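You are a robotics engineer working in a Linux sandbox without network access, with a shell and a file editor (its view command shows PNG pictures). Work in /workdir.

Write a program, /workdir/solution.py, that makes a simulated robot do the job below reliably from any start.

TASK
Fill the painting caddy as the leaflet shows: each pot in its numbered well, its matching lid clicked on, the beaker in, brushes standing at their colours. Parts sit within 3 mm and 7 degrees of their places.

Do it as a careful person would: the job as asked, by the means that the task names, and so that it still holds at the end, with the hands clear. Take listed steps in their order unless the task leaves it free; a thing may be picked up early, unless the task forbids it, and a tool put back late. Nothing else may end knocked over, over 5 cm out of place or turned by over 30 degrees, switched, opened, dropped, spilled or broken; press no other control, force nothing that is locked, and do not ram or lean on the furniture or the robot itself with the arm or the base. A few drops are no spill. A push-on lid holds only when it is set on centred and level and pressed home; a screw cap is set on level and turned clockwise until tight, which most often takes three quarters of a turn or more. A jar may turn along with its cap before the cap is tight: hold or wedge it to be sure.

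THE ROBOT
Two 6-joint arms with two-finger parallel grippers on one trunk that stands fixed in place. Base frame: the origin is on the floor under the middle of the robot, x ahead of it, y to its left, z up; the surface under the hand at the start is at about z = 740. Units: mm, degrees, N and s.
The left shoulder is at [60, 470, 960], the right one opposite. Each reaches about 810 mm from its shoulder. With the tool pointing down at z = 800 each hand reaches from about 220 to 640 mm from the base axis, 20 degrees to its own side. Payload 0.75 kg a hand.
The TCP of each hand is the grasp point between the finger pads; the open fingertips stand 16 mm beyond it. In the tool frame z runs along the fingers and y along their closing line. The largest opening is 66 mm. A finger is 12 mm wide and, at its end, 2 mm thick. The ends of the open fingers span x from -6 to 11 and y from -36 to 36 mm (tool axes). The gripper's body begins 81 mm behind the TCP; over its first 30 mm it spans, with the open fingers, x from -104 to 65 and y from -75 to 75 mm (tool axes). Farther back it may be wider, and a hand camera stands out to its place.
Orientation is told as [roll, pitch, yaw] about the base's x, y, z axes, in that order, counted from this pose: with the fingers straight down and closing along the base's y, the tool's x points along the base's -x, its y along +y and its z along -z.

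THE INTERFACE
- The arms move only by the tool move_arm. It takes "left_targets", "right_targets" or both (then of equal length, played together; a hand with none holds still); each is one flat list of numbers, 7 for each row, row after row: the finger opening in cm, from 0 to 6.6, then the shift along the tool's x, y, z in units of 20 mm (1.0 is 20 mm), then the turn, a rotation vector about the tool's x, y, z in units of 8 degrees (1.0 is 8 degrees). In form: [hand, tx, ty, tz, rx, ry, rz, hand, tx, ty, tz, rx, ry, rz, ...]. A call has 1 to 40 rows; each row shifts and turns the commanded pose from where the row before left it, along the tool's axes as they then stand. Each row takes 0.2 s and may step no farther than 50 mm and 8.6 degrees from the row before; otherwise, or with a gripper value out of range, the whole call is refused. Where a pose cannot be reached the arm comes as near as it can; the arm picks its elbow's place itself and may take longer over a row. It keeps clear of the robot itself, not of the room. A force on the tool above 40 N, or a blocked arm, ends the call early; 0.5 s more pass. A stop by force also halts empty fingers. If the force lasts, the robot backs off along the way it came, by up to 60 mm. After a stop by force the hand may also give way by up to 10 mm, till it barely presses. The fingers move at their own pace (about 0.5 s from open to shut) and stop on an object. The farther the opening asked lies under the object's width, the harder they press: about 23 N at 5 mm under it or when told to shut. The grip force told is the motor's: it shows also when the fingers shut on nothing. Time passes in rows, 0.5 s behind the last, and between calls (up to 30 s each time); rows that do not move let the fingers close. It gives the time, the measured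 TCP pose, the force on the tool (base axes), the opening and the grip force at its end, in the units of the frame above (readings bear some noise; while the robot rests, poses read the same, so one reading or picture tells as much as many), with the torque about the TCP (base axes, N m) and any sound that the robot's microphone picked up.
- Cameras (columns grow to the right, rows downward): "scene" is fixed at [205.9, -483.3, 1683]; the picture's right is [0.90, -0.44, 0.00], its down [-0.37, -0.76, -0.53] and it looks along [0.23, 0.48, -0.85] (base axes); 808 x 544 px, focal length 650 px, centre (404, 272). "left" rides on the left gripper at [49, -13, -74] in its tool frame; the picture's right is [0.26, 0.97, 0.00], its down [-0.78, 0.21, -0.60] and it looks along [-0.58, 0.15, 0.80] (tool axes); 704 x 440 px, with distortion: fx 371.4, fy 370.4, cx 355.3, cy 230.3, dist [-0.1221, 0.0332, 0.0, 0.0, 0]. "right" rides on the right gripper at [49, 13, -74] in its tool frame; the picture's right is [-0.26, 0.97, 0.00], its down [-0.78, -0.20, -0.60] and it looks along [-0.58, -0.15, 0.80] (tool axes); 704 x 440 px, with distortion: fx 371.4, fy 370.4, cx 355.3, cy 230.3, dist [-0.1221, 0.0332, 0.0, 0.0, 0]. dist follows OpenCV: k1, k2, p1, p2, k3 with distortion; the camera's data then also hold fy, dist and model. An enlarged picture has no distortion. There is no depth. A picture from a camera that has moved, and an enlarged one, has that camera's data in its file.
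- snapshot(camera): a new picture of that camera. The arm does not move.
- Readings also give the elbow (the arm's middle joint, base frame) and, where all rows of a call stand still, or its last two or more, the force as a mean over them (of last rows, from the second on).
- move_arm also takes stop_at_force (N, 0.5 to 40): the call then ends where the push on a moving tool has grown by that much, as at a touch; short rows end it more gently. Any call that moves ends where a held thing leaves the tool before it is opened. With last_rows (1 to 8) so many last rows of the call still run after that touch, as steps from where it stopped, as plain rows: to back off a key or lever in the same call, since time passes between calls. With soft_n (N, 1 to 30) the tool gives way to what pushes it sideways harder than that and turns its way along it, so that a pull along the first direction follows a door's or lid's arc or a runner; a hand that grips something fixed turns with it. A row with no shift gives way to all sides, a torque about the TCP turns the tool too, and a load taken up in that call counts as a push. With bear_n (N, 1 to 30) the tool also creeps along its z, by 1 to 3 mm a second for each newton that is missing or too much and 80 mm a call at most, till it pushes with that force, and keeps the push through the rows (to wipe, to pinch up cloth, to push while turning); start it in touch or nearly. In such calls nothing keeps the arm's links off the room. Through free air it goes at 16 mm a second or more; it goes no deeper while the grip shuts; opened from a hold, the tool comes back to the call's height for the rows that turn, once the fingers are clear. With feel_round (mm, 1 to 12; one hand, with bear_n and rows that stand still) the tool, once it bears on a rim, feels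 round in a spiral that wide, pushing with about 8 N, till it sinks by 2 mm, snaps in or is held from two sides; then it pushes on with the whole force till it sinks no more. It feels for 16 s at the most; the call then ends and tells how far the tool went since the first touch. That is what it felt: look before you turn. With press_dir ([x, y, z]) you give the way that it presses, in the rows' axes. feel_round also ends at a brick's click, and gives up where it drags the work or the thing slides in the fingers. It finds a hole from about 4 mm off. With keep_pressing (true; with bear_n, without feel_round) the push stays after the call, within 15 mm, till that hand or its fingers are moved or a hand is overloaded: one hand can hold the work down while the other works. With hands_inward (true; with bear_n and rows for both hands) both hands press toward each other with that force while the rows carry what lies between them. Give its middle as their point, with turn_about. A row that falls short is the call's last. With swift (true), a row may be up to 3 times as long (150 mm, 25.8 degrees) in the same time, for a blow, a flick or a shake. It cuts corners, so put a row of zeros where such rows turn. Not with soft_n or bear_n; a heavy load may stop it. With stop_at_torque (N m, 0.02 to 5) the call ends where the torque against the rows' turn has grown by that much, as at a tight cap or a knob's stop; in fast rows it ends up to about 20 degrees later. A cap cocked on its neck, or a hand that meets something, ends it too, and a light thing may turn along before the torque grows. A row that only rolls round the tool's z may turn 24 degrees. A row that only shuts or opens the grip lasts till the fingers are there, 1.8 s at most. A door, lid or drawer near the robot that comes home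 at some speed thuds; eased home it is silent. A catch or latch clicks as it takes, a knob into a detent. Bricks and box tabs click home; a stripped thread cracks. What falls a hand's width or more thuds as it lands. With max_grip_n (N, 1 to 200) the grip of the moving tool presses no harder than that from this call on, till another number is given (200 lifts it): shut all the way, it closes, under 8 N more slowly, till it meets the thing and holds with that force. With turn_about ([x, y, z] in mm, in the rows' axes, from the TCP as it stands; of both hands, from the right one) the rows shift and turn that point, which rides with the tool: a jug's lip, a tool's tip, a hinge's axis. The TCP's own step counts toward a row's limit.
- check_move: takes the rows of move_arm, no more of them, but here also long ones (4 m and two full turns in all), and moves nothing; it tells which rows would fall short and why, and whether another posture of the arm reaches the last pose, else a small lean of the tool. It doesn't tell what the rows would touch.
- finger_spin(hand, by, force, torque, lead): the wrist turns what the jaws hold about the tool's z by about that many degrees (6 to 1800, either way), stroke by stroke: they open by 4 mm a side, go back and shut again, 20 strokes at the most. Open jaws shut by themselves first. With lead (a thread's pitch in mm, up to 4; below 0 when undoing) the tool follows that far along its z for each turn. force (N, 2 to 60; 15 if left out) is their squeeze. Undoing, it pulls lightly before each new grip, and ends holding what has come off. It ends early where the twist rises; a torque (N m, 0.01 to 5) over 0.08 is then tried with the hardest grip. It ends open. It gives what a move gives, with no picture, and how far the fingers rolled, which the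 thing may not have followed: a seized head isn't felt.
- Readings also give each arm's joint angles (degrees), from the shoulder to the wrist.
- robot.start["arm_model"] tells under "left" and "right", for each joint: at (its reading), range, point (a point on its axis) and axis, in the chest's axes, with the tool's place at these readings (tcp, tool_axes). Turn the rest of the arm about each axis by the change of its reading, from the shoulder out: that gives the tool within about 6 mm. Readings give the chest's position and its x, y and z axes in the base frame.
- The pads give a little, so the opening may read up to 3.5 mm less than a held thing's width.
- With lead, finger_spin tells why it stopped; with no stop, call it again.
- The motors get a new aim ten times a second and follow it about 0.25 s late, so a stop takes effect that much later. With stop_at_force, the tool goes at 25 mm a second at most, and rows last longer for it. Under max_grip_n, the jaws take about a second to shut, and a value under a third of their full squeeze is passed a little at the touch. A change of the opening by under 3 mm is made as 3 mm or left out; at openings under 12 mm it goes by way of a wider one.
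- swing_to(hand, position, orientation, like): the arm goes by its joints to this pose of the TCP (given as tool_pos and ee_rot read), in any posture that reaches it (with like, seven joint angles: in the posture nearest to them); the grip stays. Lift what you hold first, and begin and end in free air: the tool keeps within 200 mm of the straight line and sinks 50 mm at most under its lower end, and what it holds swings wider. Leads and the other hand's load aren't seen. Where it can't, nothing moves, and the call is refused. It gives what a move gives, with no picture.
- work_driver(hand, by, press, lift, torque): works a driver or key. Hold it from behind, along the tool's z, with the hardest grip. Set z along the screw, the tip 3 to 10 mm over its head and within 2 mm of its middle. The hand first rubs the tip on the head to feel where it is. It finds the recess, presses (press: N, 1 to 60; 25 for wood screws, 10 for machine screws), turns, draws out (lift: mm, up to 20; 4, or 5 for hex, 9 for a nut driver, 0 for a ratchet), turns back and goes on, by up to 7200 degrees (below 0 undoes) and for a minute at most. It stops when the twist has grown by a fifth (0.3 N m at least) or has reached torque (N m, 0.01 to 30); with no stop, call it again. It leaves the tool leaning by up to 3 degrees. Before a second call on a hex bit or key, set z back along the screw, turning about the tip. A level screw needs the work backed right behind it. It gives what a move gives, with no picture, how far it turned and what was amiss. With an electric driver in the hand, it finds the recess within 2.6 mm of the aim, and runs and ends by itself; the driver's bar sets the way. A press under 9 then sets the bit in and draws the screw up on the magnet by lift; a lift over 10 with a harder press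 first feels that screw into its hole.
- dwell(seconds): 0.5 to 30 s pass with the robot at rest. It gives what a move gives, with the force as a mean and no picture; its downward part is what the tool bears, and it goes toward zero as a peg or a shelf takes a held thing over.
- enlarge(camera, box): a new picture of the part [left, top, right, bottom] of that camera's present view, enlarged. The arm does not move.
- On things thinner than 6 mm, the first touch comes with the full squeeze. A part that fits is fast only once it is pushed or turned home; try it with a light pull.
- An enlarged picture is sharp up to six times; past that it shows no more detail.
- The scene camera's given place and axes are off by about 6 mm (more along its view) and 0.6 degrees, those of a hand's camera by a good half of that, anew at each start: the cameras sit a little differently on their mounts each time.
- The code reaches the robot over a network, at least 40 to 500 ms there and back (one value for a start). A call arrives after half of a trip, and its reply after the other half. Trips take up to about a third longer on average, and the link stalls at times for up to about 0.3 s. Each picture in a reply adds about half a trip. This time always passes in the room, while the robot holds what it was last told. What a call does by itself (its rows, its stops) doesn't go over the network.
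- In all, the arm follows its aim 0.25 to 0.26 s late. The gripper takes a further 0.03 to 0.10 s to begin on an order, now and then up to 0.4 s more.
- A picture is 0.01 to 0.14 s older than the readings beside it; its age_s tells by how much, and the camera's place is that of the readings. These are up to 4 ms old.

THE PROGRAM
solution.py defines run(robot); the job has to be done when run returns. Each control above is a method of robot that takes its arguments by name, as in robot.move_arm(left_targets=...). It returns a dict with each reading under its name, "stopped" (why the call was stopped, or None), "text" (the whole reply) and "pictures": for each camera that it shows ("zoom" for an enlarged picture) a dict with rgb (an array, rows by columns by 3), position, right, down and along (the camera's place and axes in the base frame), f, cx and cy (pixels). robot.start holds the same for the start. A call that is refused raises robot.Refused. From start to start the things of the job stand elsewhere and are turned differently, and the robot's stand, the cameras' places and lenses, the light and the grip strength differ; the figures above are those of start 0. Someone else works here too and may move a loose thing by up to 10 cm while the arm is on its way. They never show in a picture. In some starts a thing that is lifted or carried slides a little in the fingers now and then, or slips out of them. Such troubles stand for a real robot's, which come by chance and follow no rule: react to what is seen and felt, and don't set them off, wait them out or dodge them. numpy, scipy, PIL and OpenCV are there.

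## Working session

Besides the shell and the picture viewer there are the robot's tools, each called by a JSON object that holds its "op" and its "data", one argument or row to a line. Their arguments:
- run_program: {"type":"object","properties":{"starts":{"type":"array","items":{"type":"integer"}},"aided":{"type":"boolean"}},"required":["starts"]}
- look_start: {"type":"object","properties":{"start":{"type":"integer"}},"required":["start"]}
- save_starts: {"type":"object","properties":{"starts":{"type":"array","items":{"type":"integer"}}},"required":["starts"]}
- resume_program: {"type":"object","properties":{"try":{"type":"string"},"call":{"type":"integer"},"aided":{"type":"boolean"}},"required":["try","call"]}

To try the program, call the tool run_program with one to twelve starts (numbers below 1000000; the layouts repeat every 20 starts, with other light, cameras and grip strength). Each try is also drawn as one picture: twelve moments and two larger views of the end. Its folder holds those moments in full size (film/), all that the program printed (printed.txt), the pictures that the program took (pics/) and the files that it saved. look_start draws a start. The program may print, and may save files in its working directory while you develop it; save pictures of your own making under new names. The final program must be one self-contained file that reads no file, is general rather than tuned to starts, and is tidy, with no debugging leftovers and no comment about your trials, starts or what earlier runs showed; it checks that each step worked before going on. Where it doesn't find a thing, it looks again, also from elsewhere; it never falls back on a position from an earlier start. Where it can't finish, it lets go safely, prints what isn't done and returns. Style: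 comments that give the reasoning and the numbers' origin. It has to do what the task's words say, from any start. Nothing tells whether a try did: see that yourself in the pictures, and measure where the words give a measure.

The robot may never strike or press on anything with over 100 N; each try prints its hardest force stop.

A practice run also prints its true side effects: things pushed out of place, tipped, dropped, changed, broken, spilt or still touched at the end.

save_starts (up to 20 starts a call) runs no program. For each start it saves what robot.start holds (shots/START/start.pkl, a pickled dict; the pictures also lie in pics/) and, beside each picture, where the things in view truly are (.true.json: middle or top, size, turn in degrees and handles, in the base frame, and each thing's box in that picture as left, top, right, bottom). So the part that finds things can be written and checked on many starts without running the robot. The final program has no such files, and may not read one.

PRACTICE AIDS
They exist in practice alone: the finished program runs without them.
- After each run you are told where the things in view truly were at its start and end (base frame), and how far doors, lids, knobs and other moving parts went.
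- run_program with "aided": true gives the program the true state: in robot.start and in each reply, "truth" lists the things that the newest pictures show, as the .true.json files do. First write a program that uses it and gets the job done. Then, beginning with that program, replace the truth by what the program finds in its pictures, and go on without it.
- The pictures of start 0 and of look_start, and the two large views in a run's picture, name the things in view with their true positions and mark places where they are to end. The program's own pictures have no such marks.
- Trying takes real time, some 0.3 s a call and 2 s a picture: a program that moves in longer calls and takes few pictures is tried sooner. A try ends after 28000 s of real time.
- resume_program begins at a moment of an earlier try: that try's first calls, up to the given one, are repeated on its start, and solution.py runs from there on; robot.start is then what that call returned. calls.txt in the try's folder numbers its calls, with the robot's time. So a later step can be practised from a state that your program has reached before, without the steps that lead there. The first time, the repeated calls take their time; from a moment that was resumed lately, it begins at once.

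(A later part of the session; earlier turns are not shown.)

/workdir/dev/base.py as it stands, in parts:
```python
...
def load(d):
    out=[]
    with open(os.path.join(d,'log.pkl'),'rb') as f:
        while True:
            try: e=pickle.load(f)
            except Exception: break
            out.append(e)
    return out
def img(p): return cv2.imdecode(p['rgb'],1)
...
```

View /workdir/tmp/a.png

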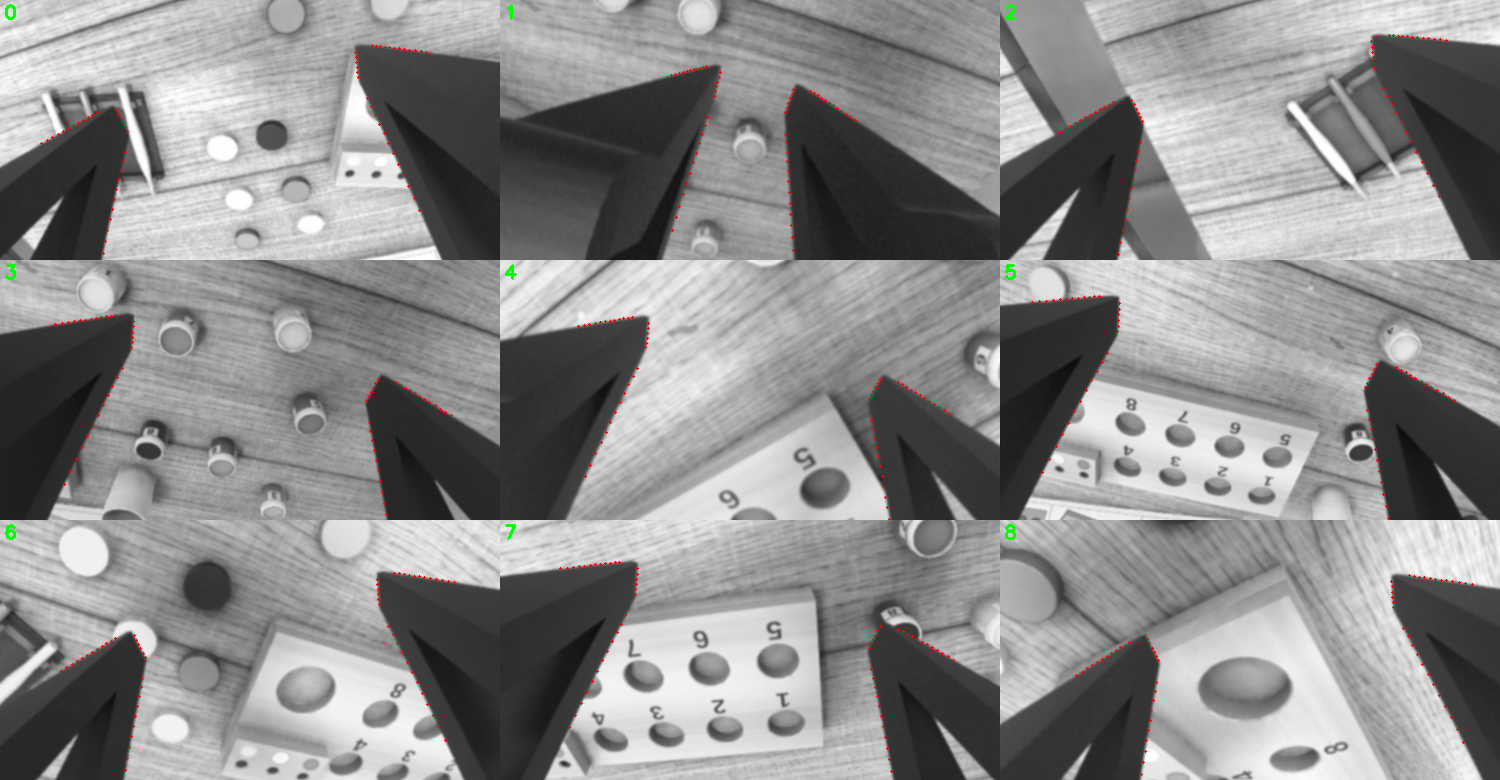

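```bash
mkdir -p /workdir/src; cd /workdir/src; cat > 10_geometry.py <<'EOF'
import itertools
import math

import cv2
import numpy as np

cv2.setNumThreads(1)

# ---------------------------------------------------------------- geometry
# Lengths are in mm and angles in degrees throughout.

TABLE = 740.0
UP = np.array([0.0, 0.0, 1.0])
DEG = math.pi / 180


def vec(*values):
    return np.array(values, float)


def norm(v):
    return float(np.linalg.norm(v))


def unit(v):
    return v / (np.linalg.norm(v, axis=-1, keepdims=True) + 1e-12)


def cross(a, b):
    return a[..., [1, 2, 0]] * b[..., [2, 0, 1]] - a[..., [2, 0, 1]] * b[..., [1, 2, 0]]


def turn(v):
    """The rotation matrix of a rotation vector."""
    return cv2.Rodrigues(np.asarray(v, float) * DEG)[0]


def turn_vector(R):
    return cv2.Rodrigues(np.ascontiguousarray(R))[0].ravel() / DEG


def rz(a):
    c, s = math.cos(a * DEG), math.sin(a * DEG)
    return np.array([[c, -s, 0], [s, c, 0], [0, 0, 1]])


def ry(a):
    c, s = math.cos(a * DEG), math.sin(a * DEG)
    return np.array([[c, 0, s], [0, 1, 0], [-s, 0, c]])


def bearing(v):
    return math.degrees(math.atan2(v[1], v[0]))


def wrap(a):
    return (a + 180) % 360 - 180


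def angle_between(a, b):
    return math.degrees(math.atan2(norm(cross(a, b)), float(a @ b)))


def ring(n):
    """n unit vectors round the z axis."""
    a = (np.arange(n) + 0.5) * 2 * math.pi / n
    return np.c_[np.cos(a), np.sin(a), np.zeros(n)]


class Pose:
    """A frame: its origin p and its axes, the columns of R."""

    def __init__(self, p=(0, 0, 0), R=None):
        self.p = np.array(p, float)
        self.R = np.eye(3) if R is None else R

    def __mul__(self, other):
        return Pose(self.out(other.p), self.R @ other.R)

    def out(self, points):
        return np.asarray(points, float) @ self.R.T + self.p

    def into(self, points):
        return (np.asarray(points, float) - self.p) @ self.R

    def inverse(self):
        return Pose(-self.p @ self.R, self.R.T)

    def nudged(self, x):
        """Shifted by x[:3] and turned about its own origin by x[3:], both along the outer axes."""
        return Pose(self.p + x[:3], turn(x[3:]) @ self.R)

    def minus(self, other):
        return np.r_[self.p - other.p, turn_vector(self.R @ other.R.T)]

    def shifted(self, d):
        return Pose(self.p + d, self.R)

    @property
    def axis(self):
        return self.R[:, 2]


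class Trouble(Exception):
    """A step has not worked; the caller may try it afresh."""

EOF
cat > 20_arm.py <<'EOF'

# ---------------------------------------------------------------- the arms
# Link lengths and joint ranges are those of robot.start["arm_model"]. Joints are counted as on
# the right arm: waist, shoulder, elbow, forearm roll, wrist pitch, wrist roll.

UPPER_ARM, FOREARM, HAND = vec(60, 0, 300), 300.0, 199.7
JOINT_LOW = vec(-175, -104, 12, -175, -105, -175)     # under 12 the elbow would bend backward
JOINT_HIGH = vec(175, 70, 178, 175, 126, 175)
FINGERS_DOWN = np.diag([-1.0, 1.0, -1.0])
OPEN = 66.0


def camera_mount(sign):
    """The nominal hand camera in the tool frame: columns right, down, along."""
    axes = np.array([[-0.2560 * sign, 0.9667, 0], [-0.7757, -0.2053 * sign, -0.5967],
                     [-0.5769, -0.1528 * sign, 0.8024]]).T
    u, _, v = np.linalg.svd(axes)
    return Pose((48.7, 12.85 * sign, -73.7), u @ v)


def chain(shoulder, q):
    """The tool's pose at joint angles q, each joint's axis, and a point on each axis."""
    waist = rz(q[0])
    forearm = waist @ ry(q[1] + q[2])
    rolled = forearm @ rz(q[3])
    R = rolled @ ry(q[4]) @ rz(q[5])
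    elbow = shoulder + waist @ ry(q[1]) @ UPPER_ARM
    wrist = elbow + FOREARM * forearm[:, 2]
    axes = np.array([UP, waist[:, 1], waist[:, 1], forearm[:, 2], rolled[:, 1], R[:, 2]])
    return Pose(wrist + HAND * R[:, 2], R), axes, np.array([shoulder, shoulder, elbow, wrist, wrist, wrist])


def jacobian(point, axes, pivots):
    """Shift of a point (rows 0-2) and turn (rows 3-5) for one degree of each joint."""
    return np.vstack([cross(axes, point - pivots).T * DEG, axes.T])


class Arm:
    """One arm. Its methods deal in true joint angles and poses: readings plus calibrated offsets."""

    def __init__(self, robot, side):
        self.robot, self.side = robot, side
        self.sign = 1 if side == "right" else -1
        self.shoulder = vec(60, -470 * self.sign, 960)
        self.offsets = np.zeros(6)
        self.mount = camera_mount(self.sign)
        self.opening = OPEN
        self.slip = np.zeros(6)             # the way each joint last moved
        self.band_gain = np.ones(6)
        self.heard = ""
        self.read(robot.start)
        self.command = self.q_read - self.droop(self.q_read)[0]

    def read(self, reply):
        """Joint angles are told to 0.1 degree only, a millimetre at the hand: the pose refines them."""
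        told = np.array(reply[self.side + "_joint angles"], float)[[0, 1, 3, 4, 5, 6]]
        told[[0, 3, 5]] *= self.sign
        roll, pitch, yaw = reply[self.side + "_ee_rot"]
        pose = Pose(reply[self.side + "_tool_pos"], rz(yaw) @ ry(pitch) @ turn((roll, 0, 0)) @ FINGERS_DOWN)
        tool, axes, pivots = chain(self.shoulder, told)
        J = jacobian(tool.p, axes, pivots)
        self.q_read = told + np.linalg.solve(J.T @ J + np.eye(6), J.T @ pose.minus(tool))
        self.width = reply[self.side + "_grip_width"]
        self.force = np.array(reply.get(self.side + "_mean force", reply[self.side + "_wrist_force"]), float)

    @property
    def q(self):
        return self.q_read + self.offsets

    def tool(self, q=None):
        return chain(self.shoulder, self.q if q is None else q)[0]

    def eye(self, q=None):
        return self.tool(q) * self.mount

    # ---- postures

    def posture(self, point, lean, roll=0.0, grip=(0, 0, 0)):
        """Joint angles that put the tool's point `grip` at `point`, the tool leaning away from the
        shoulder by `lean` and rolled by `roll`; None if that is out of reach."""
        R = ry(180 - lean) @ rz(roll)
        arm = R @ (vec(0, 0, HAND) + grip)
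        d = point - self.shoulder
        reach = math.sqrt(max(d[0] ** 2 + d[1] ** 2 - arm[1] ** 2, 1.0))
        out, high = reach - arm[0], d[2] - arm[2]
        span, upper = math.hypot(out, high), norm(UPPER_ARM)
        if out < 60 or not 100 < span < upper + FOREARM:
            return None
        line = math.degrees(math.atan2(out, high))
        upper_angle = line - math.degrees(math.acos((span ** 2 + upper ** 2 - FOREARM ** 2) / (2 * span * upper)))
        fore_angle = line + math.degrees(math.acos((span ** 2 + FOREARM ** 2 - upper ** 2) / (2 * span * FOREARM)))
        shoulder = upper_angle - math.degrees(math.atan2(UPPER_ARM[0], UPPER_ARM[2]))
        return vec(bearing(d) - math.degrees(math.atan2(arm[1], reach)), shoulder, fore_angle - shoulder,
                   0, 180 - lean - fore_angle, roll)

    def solve(self, q, goal, grip=(0, 0, 0), free=1.0):
        """Joint angles near q that put the point `grip` where it is with the tool at `goal`, and turn
        the tool as there. With a small `free` the turn about the vertical matters little, as for round
        things; that spares the forearm wide swings where the wrist is nearly straight."""
        q, target = q.copy(), goal.out(grip)
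        weight = vec(1, 1, 1, 2, 2, 2 * free)
        roll = q[3]
        for _ in range(25):
            tool, axes, pivots = chain(self.shoulder, q)
            point = tool.out(grip)
            J = jacobian(point, axes, pivots) * weight[:, None]
            error = np.r_[target - point, turn_vector(goal.R @ tool.R.T)] * weight
            H, g = J.T @ J + 1e-3 * np.eye(6), J.T @ error
            H[3, 3] += 0.01
            g[3] += 0.01 * (roll - q[3])
            step = np.linalg.solve(H, g)
            q += step * min(1.0, 12 / (abs(step).max() + 1e-9))
            if abs(step).max() < 0.005:
                break
        return q

    def spare(self, q):
        """How many degrees the command for posture q stays inside the joints' ranges."""
        if q is None:
            return -99.0
        told = q - self.offsets
        return float(min((told - JOINT_LOW).min(), (JOINT_HIGH - told).min(), (q[2] - JOINT_LOW[2]) / 4))

    def line(self, q, shift, grip=(0, 0, 0), step=6.0):
        """Postures along a straight shift of the tool from posture q, the end included."""
        start, n = self.tool(q), max(1, math.ceil(norm(shift) / step))
        path = []
        for i in range(1, n + 1):
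            q = self.solve(q, start.shifted(np.asarray(shift, float) * i / n), grip, free=0.3)
            path.append(q)
        return path

    def sweep(self, q0, q1, step=40.0):
        """Postures from q0 to q1, joint by joint, easing in and out so that a load is not jolted."""
        tools = [self.tool(q0 + (q1 - q0) * t) for t in np.linspace(0, 1, 5)]
        moves = np.array([b.minus(a) for a, b in zip(tools, tools[1:])])
        rows = 4 * max(np.linalg.norm(moves[:, :3], axis=1).max() / step,
                       np.linalg.norm(moves[:, 3:], axis=1).max() / 7.5)
        n = math.ceil(rows) + (2 if rows > 1 else 0)
        pace = np.minimum(1, np.minimum(np.arange(1, n + 1), np.arange(n, 0, -1)) / 3)
        return [q0 + (q1 - q0) * t for t in np.cumsum(pace) / pace.sum()] if n else [q1]

    # ---- driving soft joints

    def droop(self, q):
        """How far each joint sags beyond its command, and half the width of its friction band.
        Both were measured in slow to-and-fro moves; they grow with the links' level reach."""
        upper = norm(UPPER_ARM) * math.sin((q[1] + 11.3) * DEG)
        fore = FOREARM * math.sin((q[1] + q[2]) * DEG)
        hand = HAND * math.sin((q[1] + q[2] + q[4]) * DEG)
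        sag = vec(0, 0.0033 * upper + 0.0018 * fore + 0.0009 * hand, 0.0017 * fore + 0.0005 * hand,
                  0, 0.002 * hand, 0)
        band = vec(0.27, 0.27, 0.27, 0.17, 0.15, 0.2) + 0.42 * abs(sag)
        return sag, band * self.band_gain

    def follow(self, path, opening=None, rest=1, learn=True, lead=None):
        """Pass through the postures, a row each. A joint trails its command by its friction band,
        so the command leads by as much in the way the joint is going. `lead` adds to every command."""
        if opening is not None:
            self.opening = opening
        start, last, commands = self.q_read, self.q_read, []
        for q in path:
            q = q - self.offsets
            sag, band = self.droop(q)
            moving = abs(q - last) > 0.025
            self.slip = np.where(moving, np.sign(q - last), self.slip)
            last = np.where(moving, q, last)
            commands.append(q - sag + band * self.slip + (0 if lead is None else lead))
        before = self.slip.copy()
        stopped = self.send(commands + commands[-1:] * rest)
        if learn and not stopped:
            self.learn(start, before)
        return stopped

    def learn(self, start, slip):
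        """Rows are relative, so the command is known only by reckoning. A joint that has just slid lies
        at the edge of its friction band, which tells where its command really is."""
        sag, band = self.droop(self.q_read)
        slid = (self.q_read - start) * slip > 0.08
        miss = self.q_read - sag + band * slip - self.command
        outside = np.sign(miss) * np.maximum(0, abs(self.q_read - sag - self.command) - band - 0.1)
        self.command = self.command + np.where(slid, 0.5 * miss, 0.7 * outside)
        self.band_gain = np.clip(self.band_gain - 0.08 * slid * np.clip(miss * slip / band, -1, 1), 0.5, 1.6)

    def send(self, commands):
        """Play joint commands as rows within the limits of 50 mm and 8.6 degrees; tell why it stopped."""
        rows, q = [], self.command
        pose = chain(self.shoulder, q)[0]
        for goal in commands:
            goal = np.clip(goal, JOINT_LOW + 0.3, JOINT_HIGH - 0.3)
            move = chain(self.shoulder, goal)[0].minus(pose)
            n = max(1, math.ceil(max(norm(move[:3]) / 47, norm(move[3:]) / 8.2)))
            for i in range(1, n + 1):
                there = chain(self.shoulder, q + (goal - q) * i / n)[0]
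                rows.append([self.opening / 10, *(pose.into(there.p) / 20), *(turn_vector(pose.R.T @ there.R) / 8)])
                pose = there
            q = goal
        self.command = q
        for i in range(0, len(rows), 40):
            reply = self.robot.move_arm(**{self.side + "_targets": [float(v) for row in rows[i:i + 40] for v in row]})
            self.read(reply)
            self.heard += " ".join(str(v) for k, v in reply.items() if "sound" in k)
            if reply["stopped"] or "out of reach" in reply["text"]:
                # The robot has set its command back to about where the arm stands.
                self.command = self.q_read - self.droop(self.q_read)[0]
                self.slip = np.zeros(6)
                return reply["stopped"] or "out of reach"
        return None

    def go(self, q, opening=None, step=40.0):
        return self.follow(self.sweep(self.q, q, step), opening)

    def set_fingers(self, opening):
        """A row that only works the grip lasts till the fingers are there."""
        self.opening = opening
        return self.send([self.command])

    def settle(self, q, grip=(0, 0, 0), within=0.7, tries=6, weight=(1, 1, 1)):
        """Trim the point `grip` to where posture q has it; give what is left of the error."""
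        goal = self.tool(q)
        for attempt in range(tries + 1):
            tool, axes, pivots = chain(self.shoulder, self.q)
            error = goal.out(grip) - tool.out(grip)
            tilt = turn_vector(goal.R @ tool.R.T)
            if attempt == tries or (norm(error * weight) < within and norm(tilt[:2]) < 1.2):
                return error
            if norm(tilt[:2]) > 1.0 or norm(error) > 6:
                step = self.solve(self.q, goal, grip, free=0.1) - self.q
            else:
                # The wrist's small joints move in jerks; the three large ones do the fine work.
                J = jacobian(tool.out(grip), axes, pivots)[:3, :3]
                step = np.r_[np.linalg.solve(J.T @ J + 0.3 * np.eye(3), J.T @ error), 0, 0, 0]
            self.creep(step)

    def creep(self, step):
        """A small step: a joint going on its way needs just that step, one turning back crosses its band."""
        start = self.q_read
        sag, band = self.droop(start)
        way = np.where(abs(step) > 0.025, np.sign(step), 0)
        ahead = (self.command + sag - start) * way
        lead = np.where(way == self.slip, np.clip(ahead, band - 0.1, band + 0.3), band - 0.05)
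        command = np.where(way != 0, start + step - sag + lead * way, self.command)
        self.slip = np.where(way != 0, way, self.slip)
        if not self.send([command]):
            self.learn(start, way)

EOF
cat > 30_camera.py <<'EOF'

# ---------------------------------------------------------------- pictures

def finger_corners(width, side, back):
    """A finger's section `back` mm behind its tip. It is a wedge, as measured in the hand's pictures."""
    x = (-1.0 - 0.352 * back, 8.8 + 0.203 * back)
    y = (width / 2 + 0.096 * back, width / 2 + 2.2 + 0.425 * back)
    return np.array([[a, side * b, 16 - back] for a in x for b in y])


class View:
    """One picture, with the pose of its camera in the base frame."""

    def __init__(self, picture, pose):
        self.pose = pose
        self.rgb = cv2.GaussianBlur(np.asarray(picture["rgb"], np.float32), (0, 0), 0.8)
        self.size = vec(*self.rgb.shape[1::-1])
        self.focal = vec(picture["f"], picture.get("fy", picture["f"]))
        self.centre = vec(picture["cx"], picture["cy"])
        self.k = np.asarray(picture.get("dist", (0, 0)), float)[:2]
        self.hidden = np.zeros(self.rgb.shape[:2], np.uint8)

    def project(self, points, pose=None):
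        c = (pose or self.pose).into(points)
        xy = np.clip(c[..., :2] / np.maximum(c[..., 2:], 1.0), -3, 3)
        r2 = (xy ** 2).sum(-1, keepdims=True)
        return self.centre + self.focal * xy * (1 + self.k[0] * r2 + self.k[1] * r2 ** 2)

    def sample(self, pixels, image=None, outside=None):
        pixels = np.asarray(pixels, np.float32)
        grid = pixels if pixels.ndim == 3 else pixels.reshape(1, -1, 2)
        mode = cv2.BORDER_REPLICATE if outside is None else cv2.BORDER_CONSTANT
        values = cv2.remap(self.rgb if image is None else image, grid, None, cv2.INTER_LINEAR,
                           borderMode=mode, borderValue=outside or 0)
        return values if pixels.ndim == 3 else values[0]

    def clear(self, pixels):
        """Whether the pixels lie in the picture and are not covered by the hand."""
        return self.sample(pixels, self.hidden, outside=255) == 0

    def hide(self, points, pose=None, margin=3):
        """Cover the hull of some points."""
        hull = cv2.convexHull(np.round(self.project(points, pose)).astype(np.int32))
        cv2.fillConvexPoly(self.hidden, hull, 255)
        cv2.polylines(self.hidden, [hull], True, 255, 2 * margin)

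    def hide_fingers(self, mount, width):
        for side in (1, -1):
            for back in range(0, 70, 10):
                self.hide(np.vstack([finger_corners(width, side, b) for b in (back, back + 10)]), mount)
            # From 50 mm behind the tip the finger widens into its root.
            root = [(x, side * (width / 2 + y), z) for x in (-22, 23) for y in (4, 42) for z in (-37, -62)]
            self.hide(np.array(root, float), mount)

    def plan(self, centre, half, step, pose=None):
        """The picture as seen from above on the level plane through `centre`: colours, what is
        visible, and the point at each cell."""
        x, y = (np.arange(-h, h + step / 2, step) for h in half)
        points = centre + np.stack(np.broadcast_arrays(x[:, None], y[None, :], 0.0), -1)
        pixels = self.project(points, pose)
        ahead = (pose or self.pose).into(points)[..., 2] > 20
        return self.sample(pixels), self.clear(pixels) & ahead, points


def brightness(rgb):
    return rgb @ np.float32([0.3, 0.5, 0.2])


def darker(profiles):
    """Edge strength where the picture darkens along the profiles, as a share of its brightness."""
    light = brightness(profiles)
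    return -2 * np.gradient(light, axis=1) / (light.mean(1, keepdims=True) + 12)


def changing(profiles):
    """Edge strength for any change of colour."""
    return 1.3 * np.linalg.norm(np.gradient(profiles, axis=1), axis=2) / (profiles.max(2).mean(1, keepdims=True) + 12)


def find_edges(view, pixels, normals, reach, strength):
    """The best edge within `reach` pixels along each normal: found or not, and its pixel."""
    s = np.arange(-reach - 0.5, reach + 0.75, 0.5)
    along = pixels[:, None] + s[None, :, None] * normals[:, None]
    edge = strength(view.sample(along))
    peak = (edge[:, 1:-1] >= edge[:, :-2]) & (edge[:, 1:-1] >= edge[:, 2:])
    score = edge[:, 1:-1] * peak * view.clear(along)[:, 1:-1] * np.exp(-0.5 * (s[1:-1] / reach) ** 2)
    k, i = score.argmax(1) + 1, np.arange(len(pixels))
    a, b, c = edge[i, k - 1], edge[i, k], edge[i, k + 1]
    offset = s[k] + 0.25 * np.clip((a - c) / np.minimum(a - 2 * b + c, -1e-6), -2, 2)
    return score.max(1) > 0.02, pixels + offset[:, None] * normals


class Fit:
    """A pose fitted to edges: how many of the model's visible points agree, and the information matrix."""

    def __init__(self, pose, agree, visible, information):
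        self.pose, self.agree, self.visible, self.information = pose, agree, visible, information
        self.share = agree / max(visible, 1)


def fit_edges(views, pose, outline, spread, reaches, prior=None):
    """Fit a body's pose to its edges in the views.

    outline(pose, view) gives edge points and tangents in the base frame and the kind of edge to look
    for; seen from the camera, the body's inside is left of the tangent. `spread` is how far the pose is
    expected to be from `prior` (shift and turn along the base axes)."""
    prior, hold = prior or pose, np.diag(1 / np.asarray(spread, float) ** 2)
    agree, visible, information = 0, 0, np.zeros((6, 6))
    for reach in reaches:
        matches, visible = [], 0
        for view in views:
            points, tangents, strength = outline(pose, view)
            pixels = view.project(points)
            normals = unit(view.project(points + 0.1 * tangents) - pixels)[:, ::-1] * (1, -1)
            shown = view.clear(pixels) & (view.pose.into(points)[:, 2] > 15)
            found, at = find_edges(view, pixels, normals, reach, strength)
            visible += int(shown.sum())
            found &= shown
            matches.append((view, pose.into(points[found]), at[found], normals[found]))
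        if sum(len(m[1]) for m in matches) < 8:
            return Fit(pose, 0, visible, np.zeros((6, 6)))
        for _ in range(3):
            misses, slopes = [], []
            for view, body, at, normals in matches:
                points = pose.out(body)
                pixels = view.project(points)
                slope = np.stack([((view.project(points + 0.01 * e) - pixels) * normals).sum(1) * 100
                                  for e in np.eye(3)], 1)
                misses.append(((at - pixels) * normals).sum(1))
                slopes.append(np.c_[slope, cross(points - pose.p, slope) * DEG])
            miss, J = np.concatenate(misses), np.vstack(slopes)
            # Edges are found to about 0.3 pixel, but neighbours share their errors: count each as 1.
            weight = 1 / (1 + (miss / max(0.5, reach / 4)) ** 2)
            information = (J.T * weight) @ J
            pose = pose.nudged(np.linalg.solve(information + hold, J.T @ (weight * miss) + hold @ prior.minus(pose)))
        agree = int((abs(miss) < 1.0).sum())
    return Fit(pose, agree, visible, information)


def finger_outline(width):
    """The three edges of each finger that stand out against the background, in the tool frame."""
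    points, tangents = [], []
    for side in (1, -1):
        tip, mid, far = (finger_corners(width, side, back) for back in (0, 22, 40))
        for a, b, n in ((mid[3], tip[3], 12), (tip[2], tip[0], 6), (tip[0], far[0], 12)):
            points.append(a + np.linspace(0.12, 0.88, n)[:, None] * (b - a))
            tangents.append(np.tile(unit(b - a) * side, (n, 1)))
    points, tangents = np.vstack(points), np.vstack(tangents)
    return lambda pose, view: (pose.out(points), tangents @ pose.R.T, darker)

EOF
cat > 40_caddy.py <<'EOF'

# ---------------------------------------------------------------- the caddy
# Its frame lies on the table under its middle: x runs from well 1 to well 4, y from the row 5-8 to the
# row 1-4. All sizes were measured in enlarged pictures.

PLATE = vec(160, 75, 30)                    # half length, half width, height
BLOCK_LOW, BLOCK_HIGH = vec(72, 22, 30), vec(160, 70, 48)
WELLS = [vec(-128 + 56 * i, y, PLATE[2]) for y in (42, -26) for i in range(4)]
BEAKER_WELL = vec(116, -30, PLATE[2])
HOLES = [vec(86 + 30 * i, 52, BLOCK_HIGH[2]) for i in range(3)]
DOTS = [hole - (0, 19, 0) for hole in HOLES]
WELL_RADIUS, BEAKER_WELL_RADIUS, HOLE_RADIUS, DOT_RADIUS = 16.5, 24.5, 4.8, 6.9


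def caddy_edges(eye):
    """The caddy's edges as seen from `eye`, in its frame: points, tangents, and which are painted dots."""
    points, tangents, dots = [], [], []

    def circle(centre, radius, chamfer, depth, n):
        # The dark inside begins at the chamfer's lower edge, unless its upper edge hides that.
        out = ring(n)
        upper = centre + (radius + chamfer) * out
        hides = ((eye - upper) * out).sum(1) * depth > (eye - upper)[:, 2] * chamfer
        points.append(np.where(hides[:, None], upper, centre + radius * out - depth * UP))
        tangents.append(cross(UP, out))
        dots.extend([depth == 0] * n)

    def border(corners, z):
        for a, b in zip(corners, corners[1:]):
            a, b = vec(*a, z), vec(*b, z)
            n = int(norm(b - a) / 5)
            points.append(a + (np.arange(n)[:, None] + 0.5) / n * (b - a))
            tangents.append(np.tile(unit(b - a), (n, 1)))
            dots.extend([False] * n)

    for well in WELLS:
        circle(well, WELL_RADIUS, 0.85, 1.25, 28)
    circle(BEAKER_WELL, BEAKER_WELL_RADIUS, 0.9, 1.25, 40)
    for hole, dot in zip(HOLES, DOTS):
        circle(hole, HOLE_RADIUS, 1.4, 1.4, 12)
        circle(dot, DOT_RADIUS, 0, 0, 14)
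    (x, y, z), (x0, y0, _), (x1, y1, z1) = PLATE, BLOCK_LOW, BLOCK_HIGH
    border([(x, y0), (x, -y), (-x, -y), (-x, y), (x0, y)], z)
    border([(x0, y0), (x0, y1), (x1, y1), (x1, y0), (x0, y0)], z1)
    return np.vstack(points), np.vstack(tangents), np.array(dots)


def behind_block(points, eye):
    """Whether the line of sight to each point passes through the brush block."""
    d = eye - points
    d[abs(d) < 1e-6] = 1e-6
    t = np.stack([(BLOCK_LOW + 0.3 - points) / d, (BLOCK_HIGH - (0.3, 0.3, 2.0) - points) / d])
    return np.maximum(t.min(0).max(1), 0) < t.max(0).min(1)


def behind_cylinder(points, eye, foot, radius, height):
    """Whether the line of sight to each point passes through an upright cylinder."""
    d, c = eye - points, foot - points
    rise = np.maximum(d[:, 2], 1e-3)
    nearest = (c[:, :2] * d[:, :2]).sum(1) / ((d[:, :2] ** 2).sum(1) + 1e-9)
    low, high = np.maximum(c[:, 2] / rise, 0), np.minimum((c[:, 2] + height) / rise, 1)
    t = np.clip(nearest, low, np.maximum(low, high))
    return (high > low) & (np.linalg.norm(t[:, None] * d[:, :2] - c[:, :2], axis=1) < radius)


def caddy_outline(covers=()):
    """The caddy's outline for fit_edges, less what the upright cylinders `covers` hide."""
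    def outline(pose, view):
        eye = pose.into(view.pose.p)
        points, tangents, dots = caddy_edges(eye)
        shown = ~behind_block(points, eye)
        points = pose.out(points)
        for foot, radius, height in covers:
            shown &= ~behind_cylinder(points, view.pose.p, foot, radius + 1.5, height + 1)
        dots = dots[shown, None]
        return points[shown], tangents[shown] @ pose.R.T, lambda p: np.where(dots, changing(p), darker(p))
    return outline


def search_caddy(view, near, doubt, covers=()):
    """Find the caddy within 140 mm and 36 degrees of the pose `near`. The camera may be tilted by
    `doubt` degrees more or less than it is thought to be."""
    step, guesses = 2.5, []
    points, tangents, dots = caddy_edges(vec(0, 0, 1e4))
    flat = ~dots & (points[:, 2] < PLATE[2] + 1)
    points, inward = points[flat], cross(UP, tangents[flat])
    tilts = [(a, b, 0) for a in (-doubt, 0, doubt) for b in (-doubt, 0, doubt)] if doubt else [(0, 0, 0)]
    for tilt, rise in itertools.product(tilts, (-10, 10) if doubt else (0,)):
        eye = view.pose.nudged(vec(0, 0, rise, *tilt))
        rgb, seen, cells = view.plan(near.p + PLATE[2] * UP, (320, 320), step, eye)
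        light = cv2.GaussianBlur(np.log(brightness(rgb) + 12), (0, 0), 1.3)
        slope = np.dstack(np.gradient(light))
        slope *= (cv2.erode(seen.astype(np.uint8), np.ones((5, 5))) / (np.linalg.norm(slope, axis=2) + 0.04))[..., None]
        for yaw in bearing(near.R[:, 0]) + np.arange(-36, 37, 4):
            pattern = np.zeros((145, 145, 2), np.float32)
            cell = np.round((points @ rz(yaw).T)[:, :2] / step).astype(int) + 72
            pattern[cell[:, 0], cell[:, 1]] = -(inward @ rz(yaw).T)[:, :2]
            _, best, _, (j, i) = cv2.minMaxLoc(cv2.matchTemplate(slope.astype(np.float32), pattern, cv2.TM_CCORR))
            found = Pose(cells[i + 72, j + 72] - PLATE[2] * UP, rz(yaw))
            guesses.append((best, view.pose * eye.inverse() * found))
    guesses.sort(key=lambda g: -g[0])
    fits = [fit_edges([view], pose, caddy_outline(covers), (30, 30, 30, 5, 5, 5), (10, 8, 6, 4, 3, 2))
            for _, pose in guesses[:8]]
    return max(fits, key=lambda f: f.agree)


# ---------------------------------------------------------------- self-calibration

class Calibration:
    """The readings are some degrees off, nearly all of it by a fixed offset in each joint and in each
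    camera's mount. The caddy is a body of known shape, so every picture of it measures the camera's true
    pose. All such pictures together give the offsets, the mounts and the caddy's place by least squares.

    Unknowns: for each arm 6 joint offsets and 6 for the mount; then x, y, z and turn of the caddy for
    each spell in which it has stood still."""

    # Expected sizes of the offsets, and of the mount's shift and turn (the task's figures).
    ARM_SPREAD = vec(1.5, 1.5, 2, 3, 3, 3, 3, 3, 4, 0.3, 0.3, 0.3)
    # What fixed offsets do not explain of a camera's pose: play and flex.
    POSE_NOISE = vec(0.45, 0.45, 0.45, 0.08, 0.08, 0.08)

    def __init__(self, arms):
        self.arms, self.sights, self.finger_sights = arms, [], []
        self.x = np.zeros(12 * len(arms))

    @property
    def caddy(self):
        return self.caddy_at(len(self.x) - 4)

    def caddy_at(self, k):
        return Pose(self.x[k:k + 3], rz(self.x[k + 3]))

    def caddy_moved(self, pose):
        self.x = np.r_[self.x, pose.p[:2], TABLE, bearing(pose.R[:, 0])]

    def add_fingers(self, arm, fit):
        """`fit` is the tool's pose as the camera shows it, with the camera at arm.mount."""
        self.finger_sights.append((arm, fit.pose.inverse() * arm.mount, self.as_camera(fit, arm.mount)))
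        self.adjust()

    def add_caddy(self, arm, view, fit):
        spread = np.linalg.inv(self.as_camera(fit, view.pose) + 1e-6 * np.eye(6)) + np.diag(self.POSE_NOISE ** 2)
        self.sights.append((arm, arm.q_read, len(self.x) - 4, fit.pose.inverse() * view.pose, np.linalg.inv(spread)))
        self.adjust()

    @staticmethod
    def as_camera(fit, camera):
        """The information on a body's pose, restated for the pose of the camera that sees it."""
        A = np.eye(6)
        A[:3, 3:] = cross(np.eye(3), fit.pose.p - camera.p).T * DEG
        return A.T @ fit.information @ A

    def adjust(self):
        for _ in range(3):
            n, x = len(self.x), self.x
            spread = np.r_[np.tile(self.ARM_SPREAD, len(self.arms)), np.tile((1e3, 1e3, 0.3, 1e3), n // 4)][:n]
            usual = np.where(spread > 100, x, np.where(np.arange(n) < 12 * len(self.arms), 0, TABLE))
            H, g = np.diag(spread ** -2.0), (usual - x) / spread ** 2

            def add(J, miss, information):
                information = information / (1 + miss @ information @ miss / 25)     # outliers count less
                H[:] += J.T @ information @ J
                g[:] += J.T @ information @ miss

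            for arm, mount, information in self.finger_sights:
                k, J = 12 * self.arms.index(arm), np.zeros((6, n))
                J[:, k + 6:k + 12] = np.eye(6)
                add(J, mount.minus(arm.mount), information)
            for arm, q_read, spell, seen, information in self.sights:
                k, J = 12 * self.arms.index(arm), np.zeros((6, n))
                tool, axes, pivots = chain(arm.shoulder, q_read + arm.offsets)
                eye, caddy = tool * arm.mount, self.caddy_at(spell)
                J[:, k:k + 6] = jacobian(eye.p, axes, pivots)
                J[:3, k + 6:k + 9] = J[3:, k + 9:k + 12] = tool.R
                J[:3, spell:spell + 3] = -np.eye(3)
                J[:, spell + 3] = -np.r_[cross(UP, eye.p - caddy.p) * DEG, UP]
                add(J, (caddy * seen).minus(eye), information)
            self.x = x + np.linalg.solve(H, g)
            for k, arm in enumerate(self.arms):
                arm.offsets = self.x[12 * k:12 * k + 6]
                arm.mount = camera_mount(arm.sign).nudged(self.x[12 * k + 6:12 * k + 12])

EOF
cat > ../dev/build.py <<'EOF'
import glob
def source(): return ''.join(open(f).read() for f in sorted(glob.glob('/workdir/src/*.py')))
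if __name__=='__main__': open('/workdir/dev/sol.py','w').write(source())
EOF
cd ../dev; python3 build.py; cat > t1.py <<'EOF'
from sol import *
import base,time
np.set_printoptions(precision=2,suppress=True,linewidth=200)
class Rb: pass
def pic(p): 
    p=dict(p); p['rgb']=base.img(p)[...,::-1]; return p
for run in ('004_start0','004_start1','004_start4'):
    L=base.load('../runs/'+run); rb=Rb(); rb.start=L[0][2]; arms=[Arm(rb,'left'),Arm(rb,'right')]; C=Calibration(arms); seen=set(); mx=0
    for n,k,r in L:
        if 'left_tool_pos' in r:
            for a in arms:
                a.read(r); mx=max(mx,abs(chain(a.shoulder,a.q_read)[0].p-r[a.side+'_tool_pos']).max())
        for a in arms:
            if n=='snapshot' and a.side in r['pictures']:
                t=time.time(); p=pic(r['pictures'][a.side])
                if a.side not in seen:
                    v=View(p,a.mount); f=fit_edges([v],Pose(),finger_outline(a.width),(4,4,4,.2,.2,.2),(40,30,20,10,5,3)); C.add_fingers(a,f); print('fingers',f.agree,f.visible,a.mount.minus(camera_mount(a.sign)))
                v=View(p,a.eye()); v.hide_fingers(a.mount,a.width)
                if a.side not in seen:
                    f=search_caddy(v,C.caddy if seen else Pose((570,70,740),rz(-90)),4)
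                    if not seen: C.caddy_moved(f.pose)
                    seen.add(a.side)
                else: f=fit_edges([v],C.caddy,caddy_outline(),(10,10,10,3,3,3),(14,10,6,4,3,2))
                pre=f.pose.minus(C.caddy)
                if f.share>.6: C.add_caddy(a,v,f)
                print(a.side,f.agree,f.visible,pre,round(time.time()-t,2))
                if run=='004_start0' and a.side=='left': cv2.imwrite('../tmp/a.png',np.where(v.hidden[...,None]>0,v.rgb*.5+[0,0,100],v.rgb)[...,::-1].clip(0,255).astype(np.uint8))
    print(run,mx,C.x[:12],C.x[12:24],C.x[24:],sep='\n')
EOF
python3 t1.py
```

```text
fingers 57 60 [ 2.98 -2.85 -0.26  0.14  0.01 -0.17]
left 319 319 [ 0.    0.    2.48  0.08 -1.06 -0.  ] 1.27
left 289 291 [ 0.19  0.14  0.06 -0.03 -0.1  -0.06] 0.02
left 200 203 [ 0.13 -0.27  0.18 -0.01 -0.   -0.02] 0.02
left 276 278 [-0.12 -0.18 -0.35 -0.02  0.01 -0.03] 0.02
left 329 333 [-0.16 -0.11  0.4   0.1  -0.18 -0.06] 0.02
left 273 273 [ 0.17  0.7  -0.13  0.16 -0.05  0.01] 0.03
left 339 344 [-0.03 -0.19 -0.08  0.01 -0.05 -0.08] 0.02
left 421 425 [ 2.04 -0.    1.15 -0.15 -0.39  0.15] 0.03
left 518 523 [ 0.31 -0.11  0.03  0.02  0.03  0.02] 0.03
left 407 419 [ 0.73  0.16 -0.24 -0.01 -0.03  0.03] 0.03
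left 342 342 [-0.45  0.08 -0.11  0.09  0.06 -0.01] 0.02
fingers 58 60 [-2.86  4.12  4.9   0.12  0.03 -0.26]
right 397 403 [10.44  7.22 13.01  3.92  1.76 -3.14] 1.27
right 298 310 [-0.77  0.6  -0.3  -0.09  0.14  0.06] 0.02
right 437 444 [-1.09  0.76 -1.04  0.08  0.48  0.08] 0.03
right 129 134 [ 0.3  -0.5  -0.04 -0.09 -0.13  0.01] 0.02
right 426 437 [-0.81  1.25  0.48  0.21  0.15  0.2 ] 0.03
right 328 363 [-1.25  1.42 -0.24  0.21  0.19  0.14] 0.02
right 265 296 [-0.74  1.73  0.03  0.2   0.12  0.1 ] 0.02
right 216 224 [ 0.19  2.3   2.29  0.56 -0.39  0.2 ] 0.03
right 294 301 [-0.02  1.18  0.73  0.15  0.05  0.1 ] 0.03
right 452 465 [0.63 0.59 0.48 0.25 0.07 0.02] 0.03
right 415 423 [ 0.08 -0.8   0.32  0.08 -0.01 -0.02] 0.03
004_start0
0.03856529646830609
[ 0.03  0.38 -0.54 -0.82  1.47 -1.22  3.38 -3.06  0.15  0.05 -0.37 -0.23]
[ 1.12  0.19  0.04 -3.72  0.77 -2.32 -3.47  4.92  4.79  0.53  0.41 -0.04]
[565.02 115.75 739.79 -90.02]
fingers 60 60 [-3.61  3.05  6.05 -0.1  -0.02  0.07]
left 397 397 [  0.     0.   -10.68   3.04   1.63   0.04] 1.21
left 345 346 [ 0.65  1.56 -0.06  0.02 -0.03 -0.01] 0.02
left 225 230 [ 0.71  0.36 -0.48  0.11 -0.08  0.03] 0.02
left 333 334 [ 0.02 -0.5  -0.13 -0.12 -0.02 -0.03] 0.02
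left 408 410 [-0.    0.42 -0.09  0.03 -0.08  0.06] 0.02
left 295 302 [ 0.02  0.52 -0.19 -0.01  0.02  0.05] 0.02
left 324 338 [-1.05 -0.48 -0.87  0.52 -0.18 -0.09] 0.02
left 442 453 [ 1.24  0.64 -0.17 -0.06  0.03  0.18] 0.02
left 492 501 [ 0.36 -0.39  0.24 -0.08  0.2   0.04] 0.02
left 386 387 [-0.45 -0.14 -0.6  -0.12  0.14 -0.05] 0.02
left 422 425 [ 0.06 -0.45  0.3   0.01 -0.04 -0.06] 0.02
fingers 60 60 [ 0.91  0.07  3.1   0.1   0.   -0.15]
right 385 391 [-3.88  3.05 -4.1  -2.17 -2.46  2.35] 1.2
right 334 341 [-0.13  0.12 -0.19 -0.06  0.1   0.02] 0.02
right 476 484 [ 0.98 -0.51 -0.08 -0.15 -0.17 -0.08] 0.02
right 133 135 [-0.47  0.66  0.27  0.1  -0.04  0.05] 0.02
right 333 351 [-1.43 -0.7  -0.76 -0.07  0.03  0.03] 0.02
right 232 272 [ 0.25 -0.5  -0.56 -0.21 -0.09 -0.01] 0.02
right 335 381 [ 0.54 -0.17 -0.65 -0.17 -0.11 -0.02] 0.02
right 287 291 [ 0.91  0.12 -0.11 -0.25 -0.11 -0.16] 0.02
right 423 434 [ 0.85  0.43  0.22 -0.06 -0.   -0.06] 0.03
right 480 489 [ 0.39 -0.26 -0.4   0.04 -0.07 -0.11] 0.03
right 406 411 [-0.45  0.13 -0.01  0.01  0.01 -0.02] 0.03
004_start1
0.04506285775522656
[-0.11 -0.17  0.22 -1.71 -3.03 -3.61 -3.59  3.04  6.16 -0.13 -0.05  0.08]
[-1.72 -0.28  0.3   3.3   0.6   0.64  1.17  0.13  3.35  0.12 -0.24 -0.13]
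[591.09  83.11 740.01 -86.5 ]
fingers 55 60 [-1.33 -0.29  1.58 -0.12 -0.01  0.16]
left 342 342 [ 0.    0.   -0.87  0.85 -0.81 -0.01] 1.19
left 300 303 [ 0.52  1.01 -0.37  0.07  0.02 -0.  ] 0.02
left 204 209 [ 0.22 -0.24 -0.16 -0.04  0.04  0.08] 0.02
left 290 291 [-0.16  0.1  -0.43 -0.02  0.09  0.01] 0.02
left 351 353 [-0.68  0.37 -0.06  0.08 -0.03 -0.04] 0.02
left 275 275 [ 0.19  0.64 -0.25  0.03  0.01  0.06] 0.02
left 340 344 [ 0.36  0.04  0.17 -0.1  -0.01 -0.04] 0.02
left 393 398 [ 1.67  0.7   0.27  0.12 -0.31  0.23] 0.02
left 514 519 [ 0.41 -0.16  0.09  0.09  0.01  0.03] 0.02
left 414 415 [ 0.3   0.33 -0.43  0.02  0.03 -0.03] 0.02
left 368 368 [-0.82 -0.54 -0.01  0.06  0.05 -0.03] 0.02
fingers 59 60 [ 2.28 -3.41  3.51 -0.03  0.05  0.16]
right 486 492 [16.92 -8.81 -2.68 -0.17  0.5  -3.59] 1.2
right 394 399 [ 0.36 -0.18  0.12 -0.04  0.05  0.04] 0.02
right 453 457 [ 0.45 -0.18 -0.47 -0.01  0.09 -0.01] 0.02
right 210 218 [-0.39 -0.14  0.56 -0.08 -0.03  0.05] 0.02
right 476 480 [-0.23 -0.62 -0.64 -0.01 -0.   -0.02] 0.02
right 362 377 [ 0.31 -0.21 -0.25 -0.02 -0.04  0.05] 0.02
right 333 358 [ 0.45  0.06  0.04 -0.01 -0.14  0.03] 0.02
right 313 317 [ 0.6   0.33 -0.56 -0.24  0.24 -0.11] 0.02
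right 414 420 [ 0.34  1.    0.3   0.04  0.13 -0.07] 0.03
right 474 479 [ 0.14  0.09  0.09 -0.   -0.01 -0.01] 0.03
right 493 498 [-0.17  0.33 -0.12  0.02 -0.08  0.03] 0.03
004_start4
0.03921533255623899
[ 0.5  -0.4   0.55 -1.25  0.14 -1.88 -1.18 -0.41  1.78 -0.19 -0.16  0.14]
[ 0.5  -0.31  0.42 -0.25 -0.79 -3.54  2.05 -3.3   3.37  0.01  0.22  0.19]
[568.02  87.09 739.95 -96.31]
```

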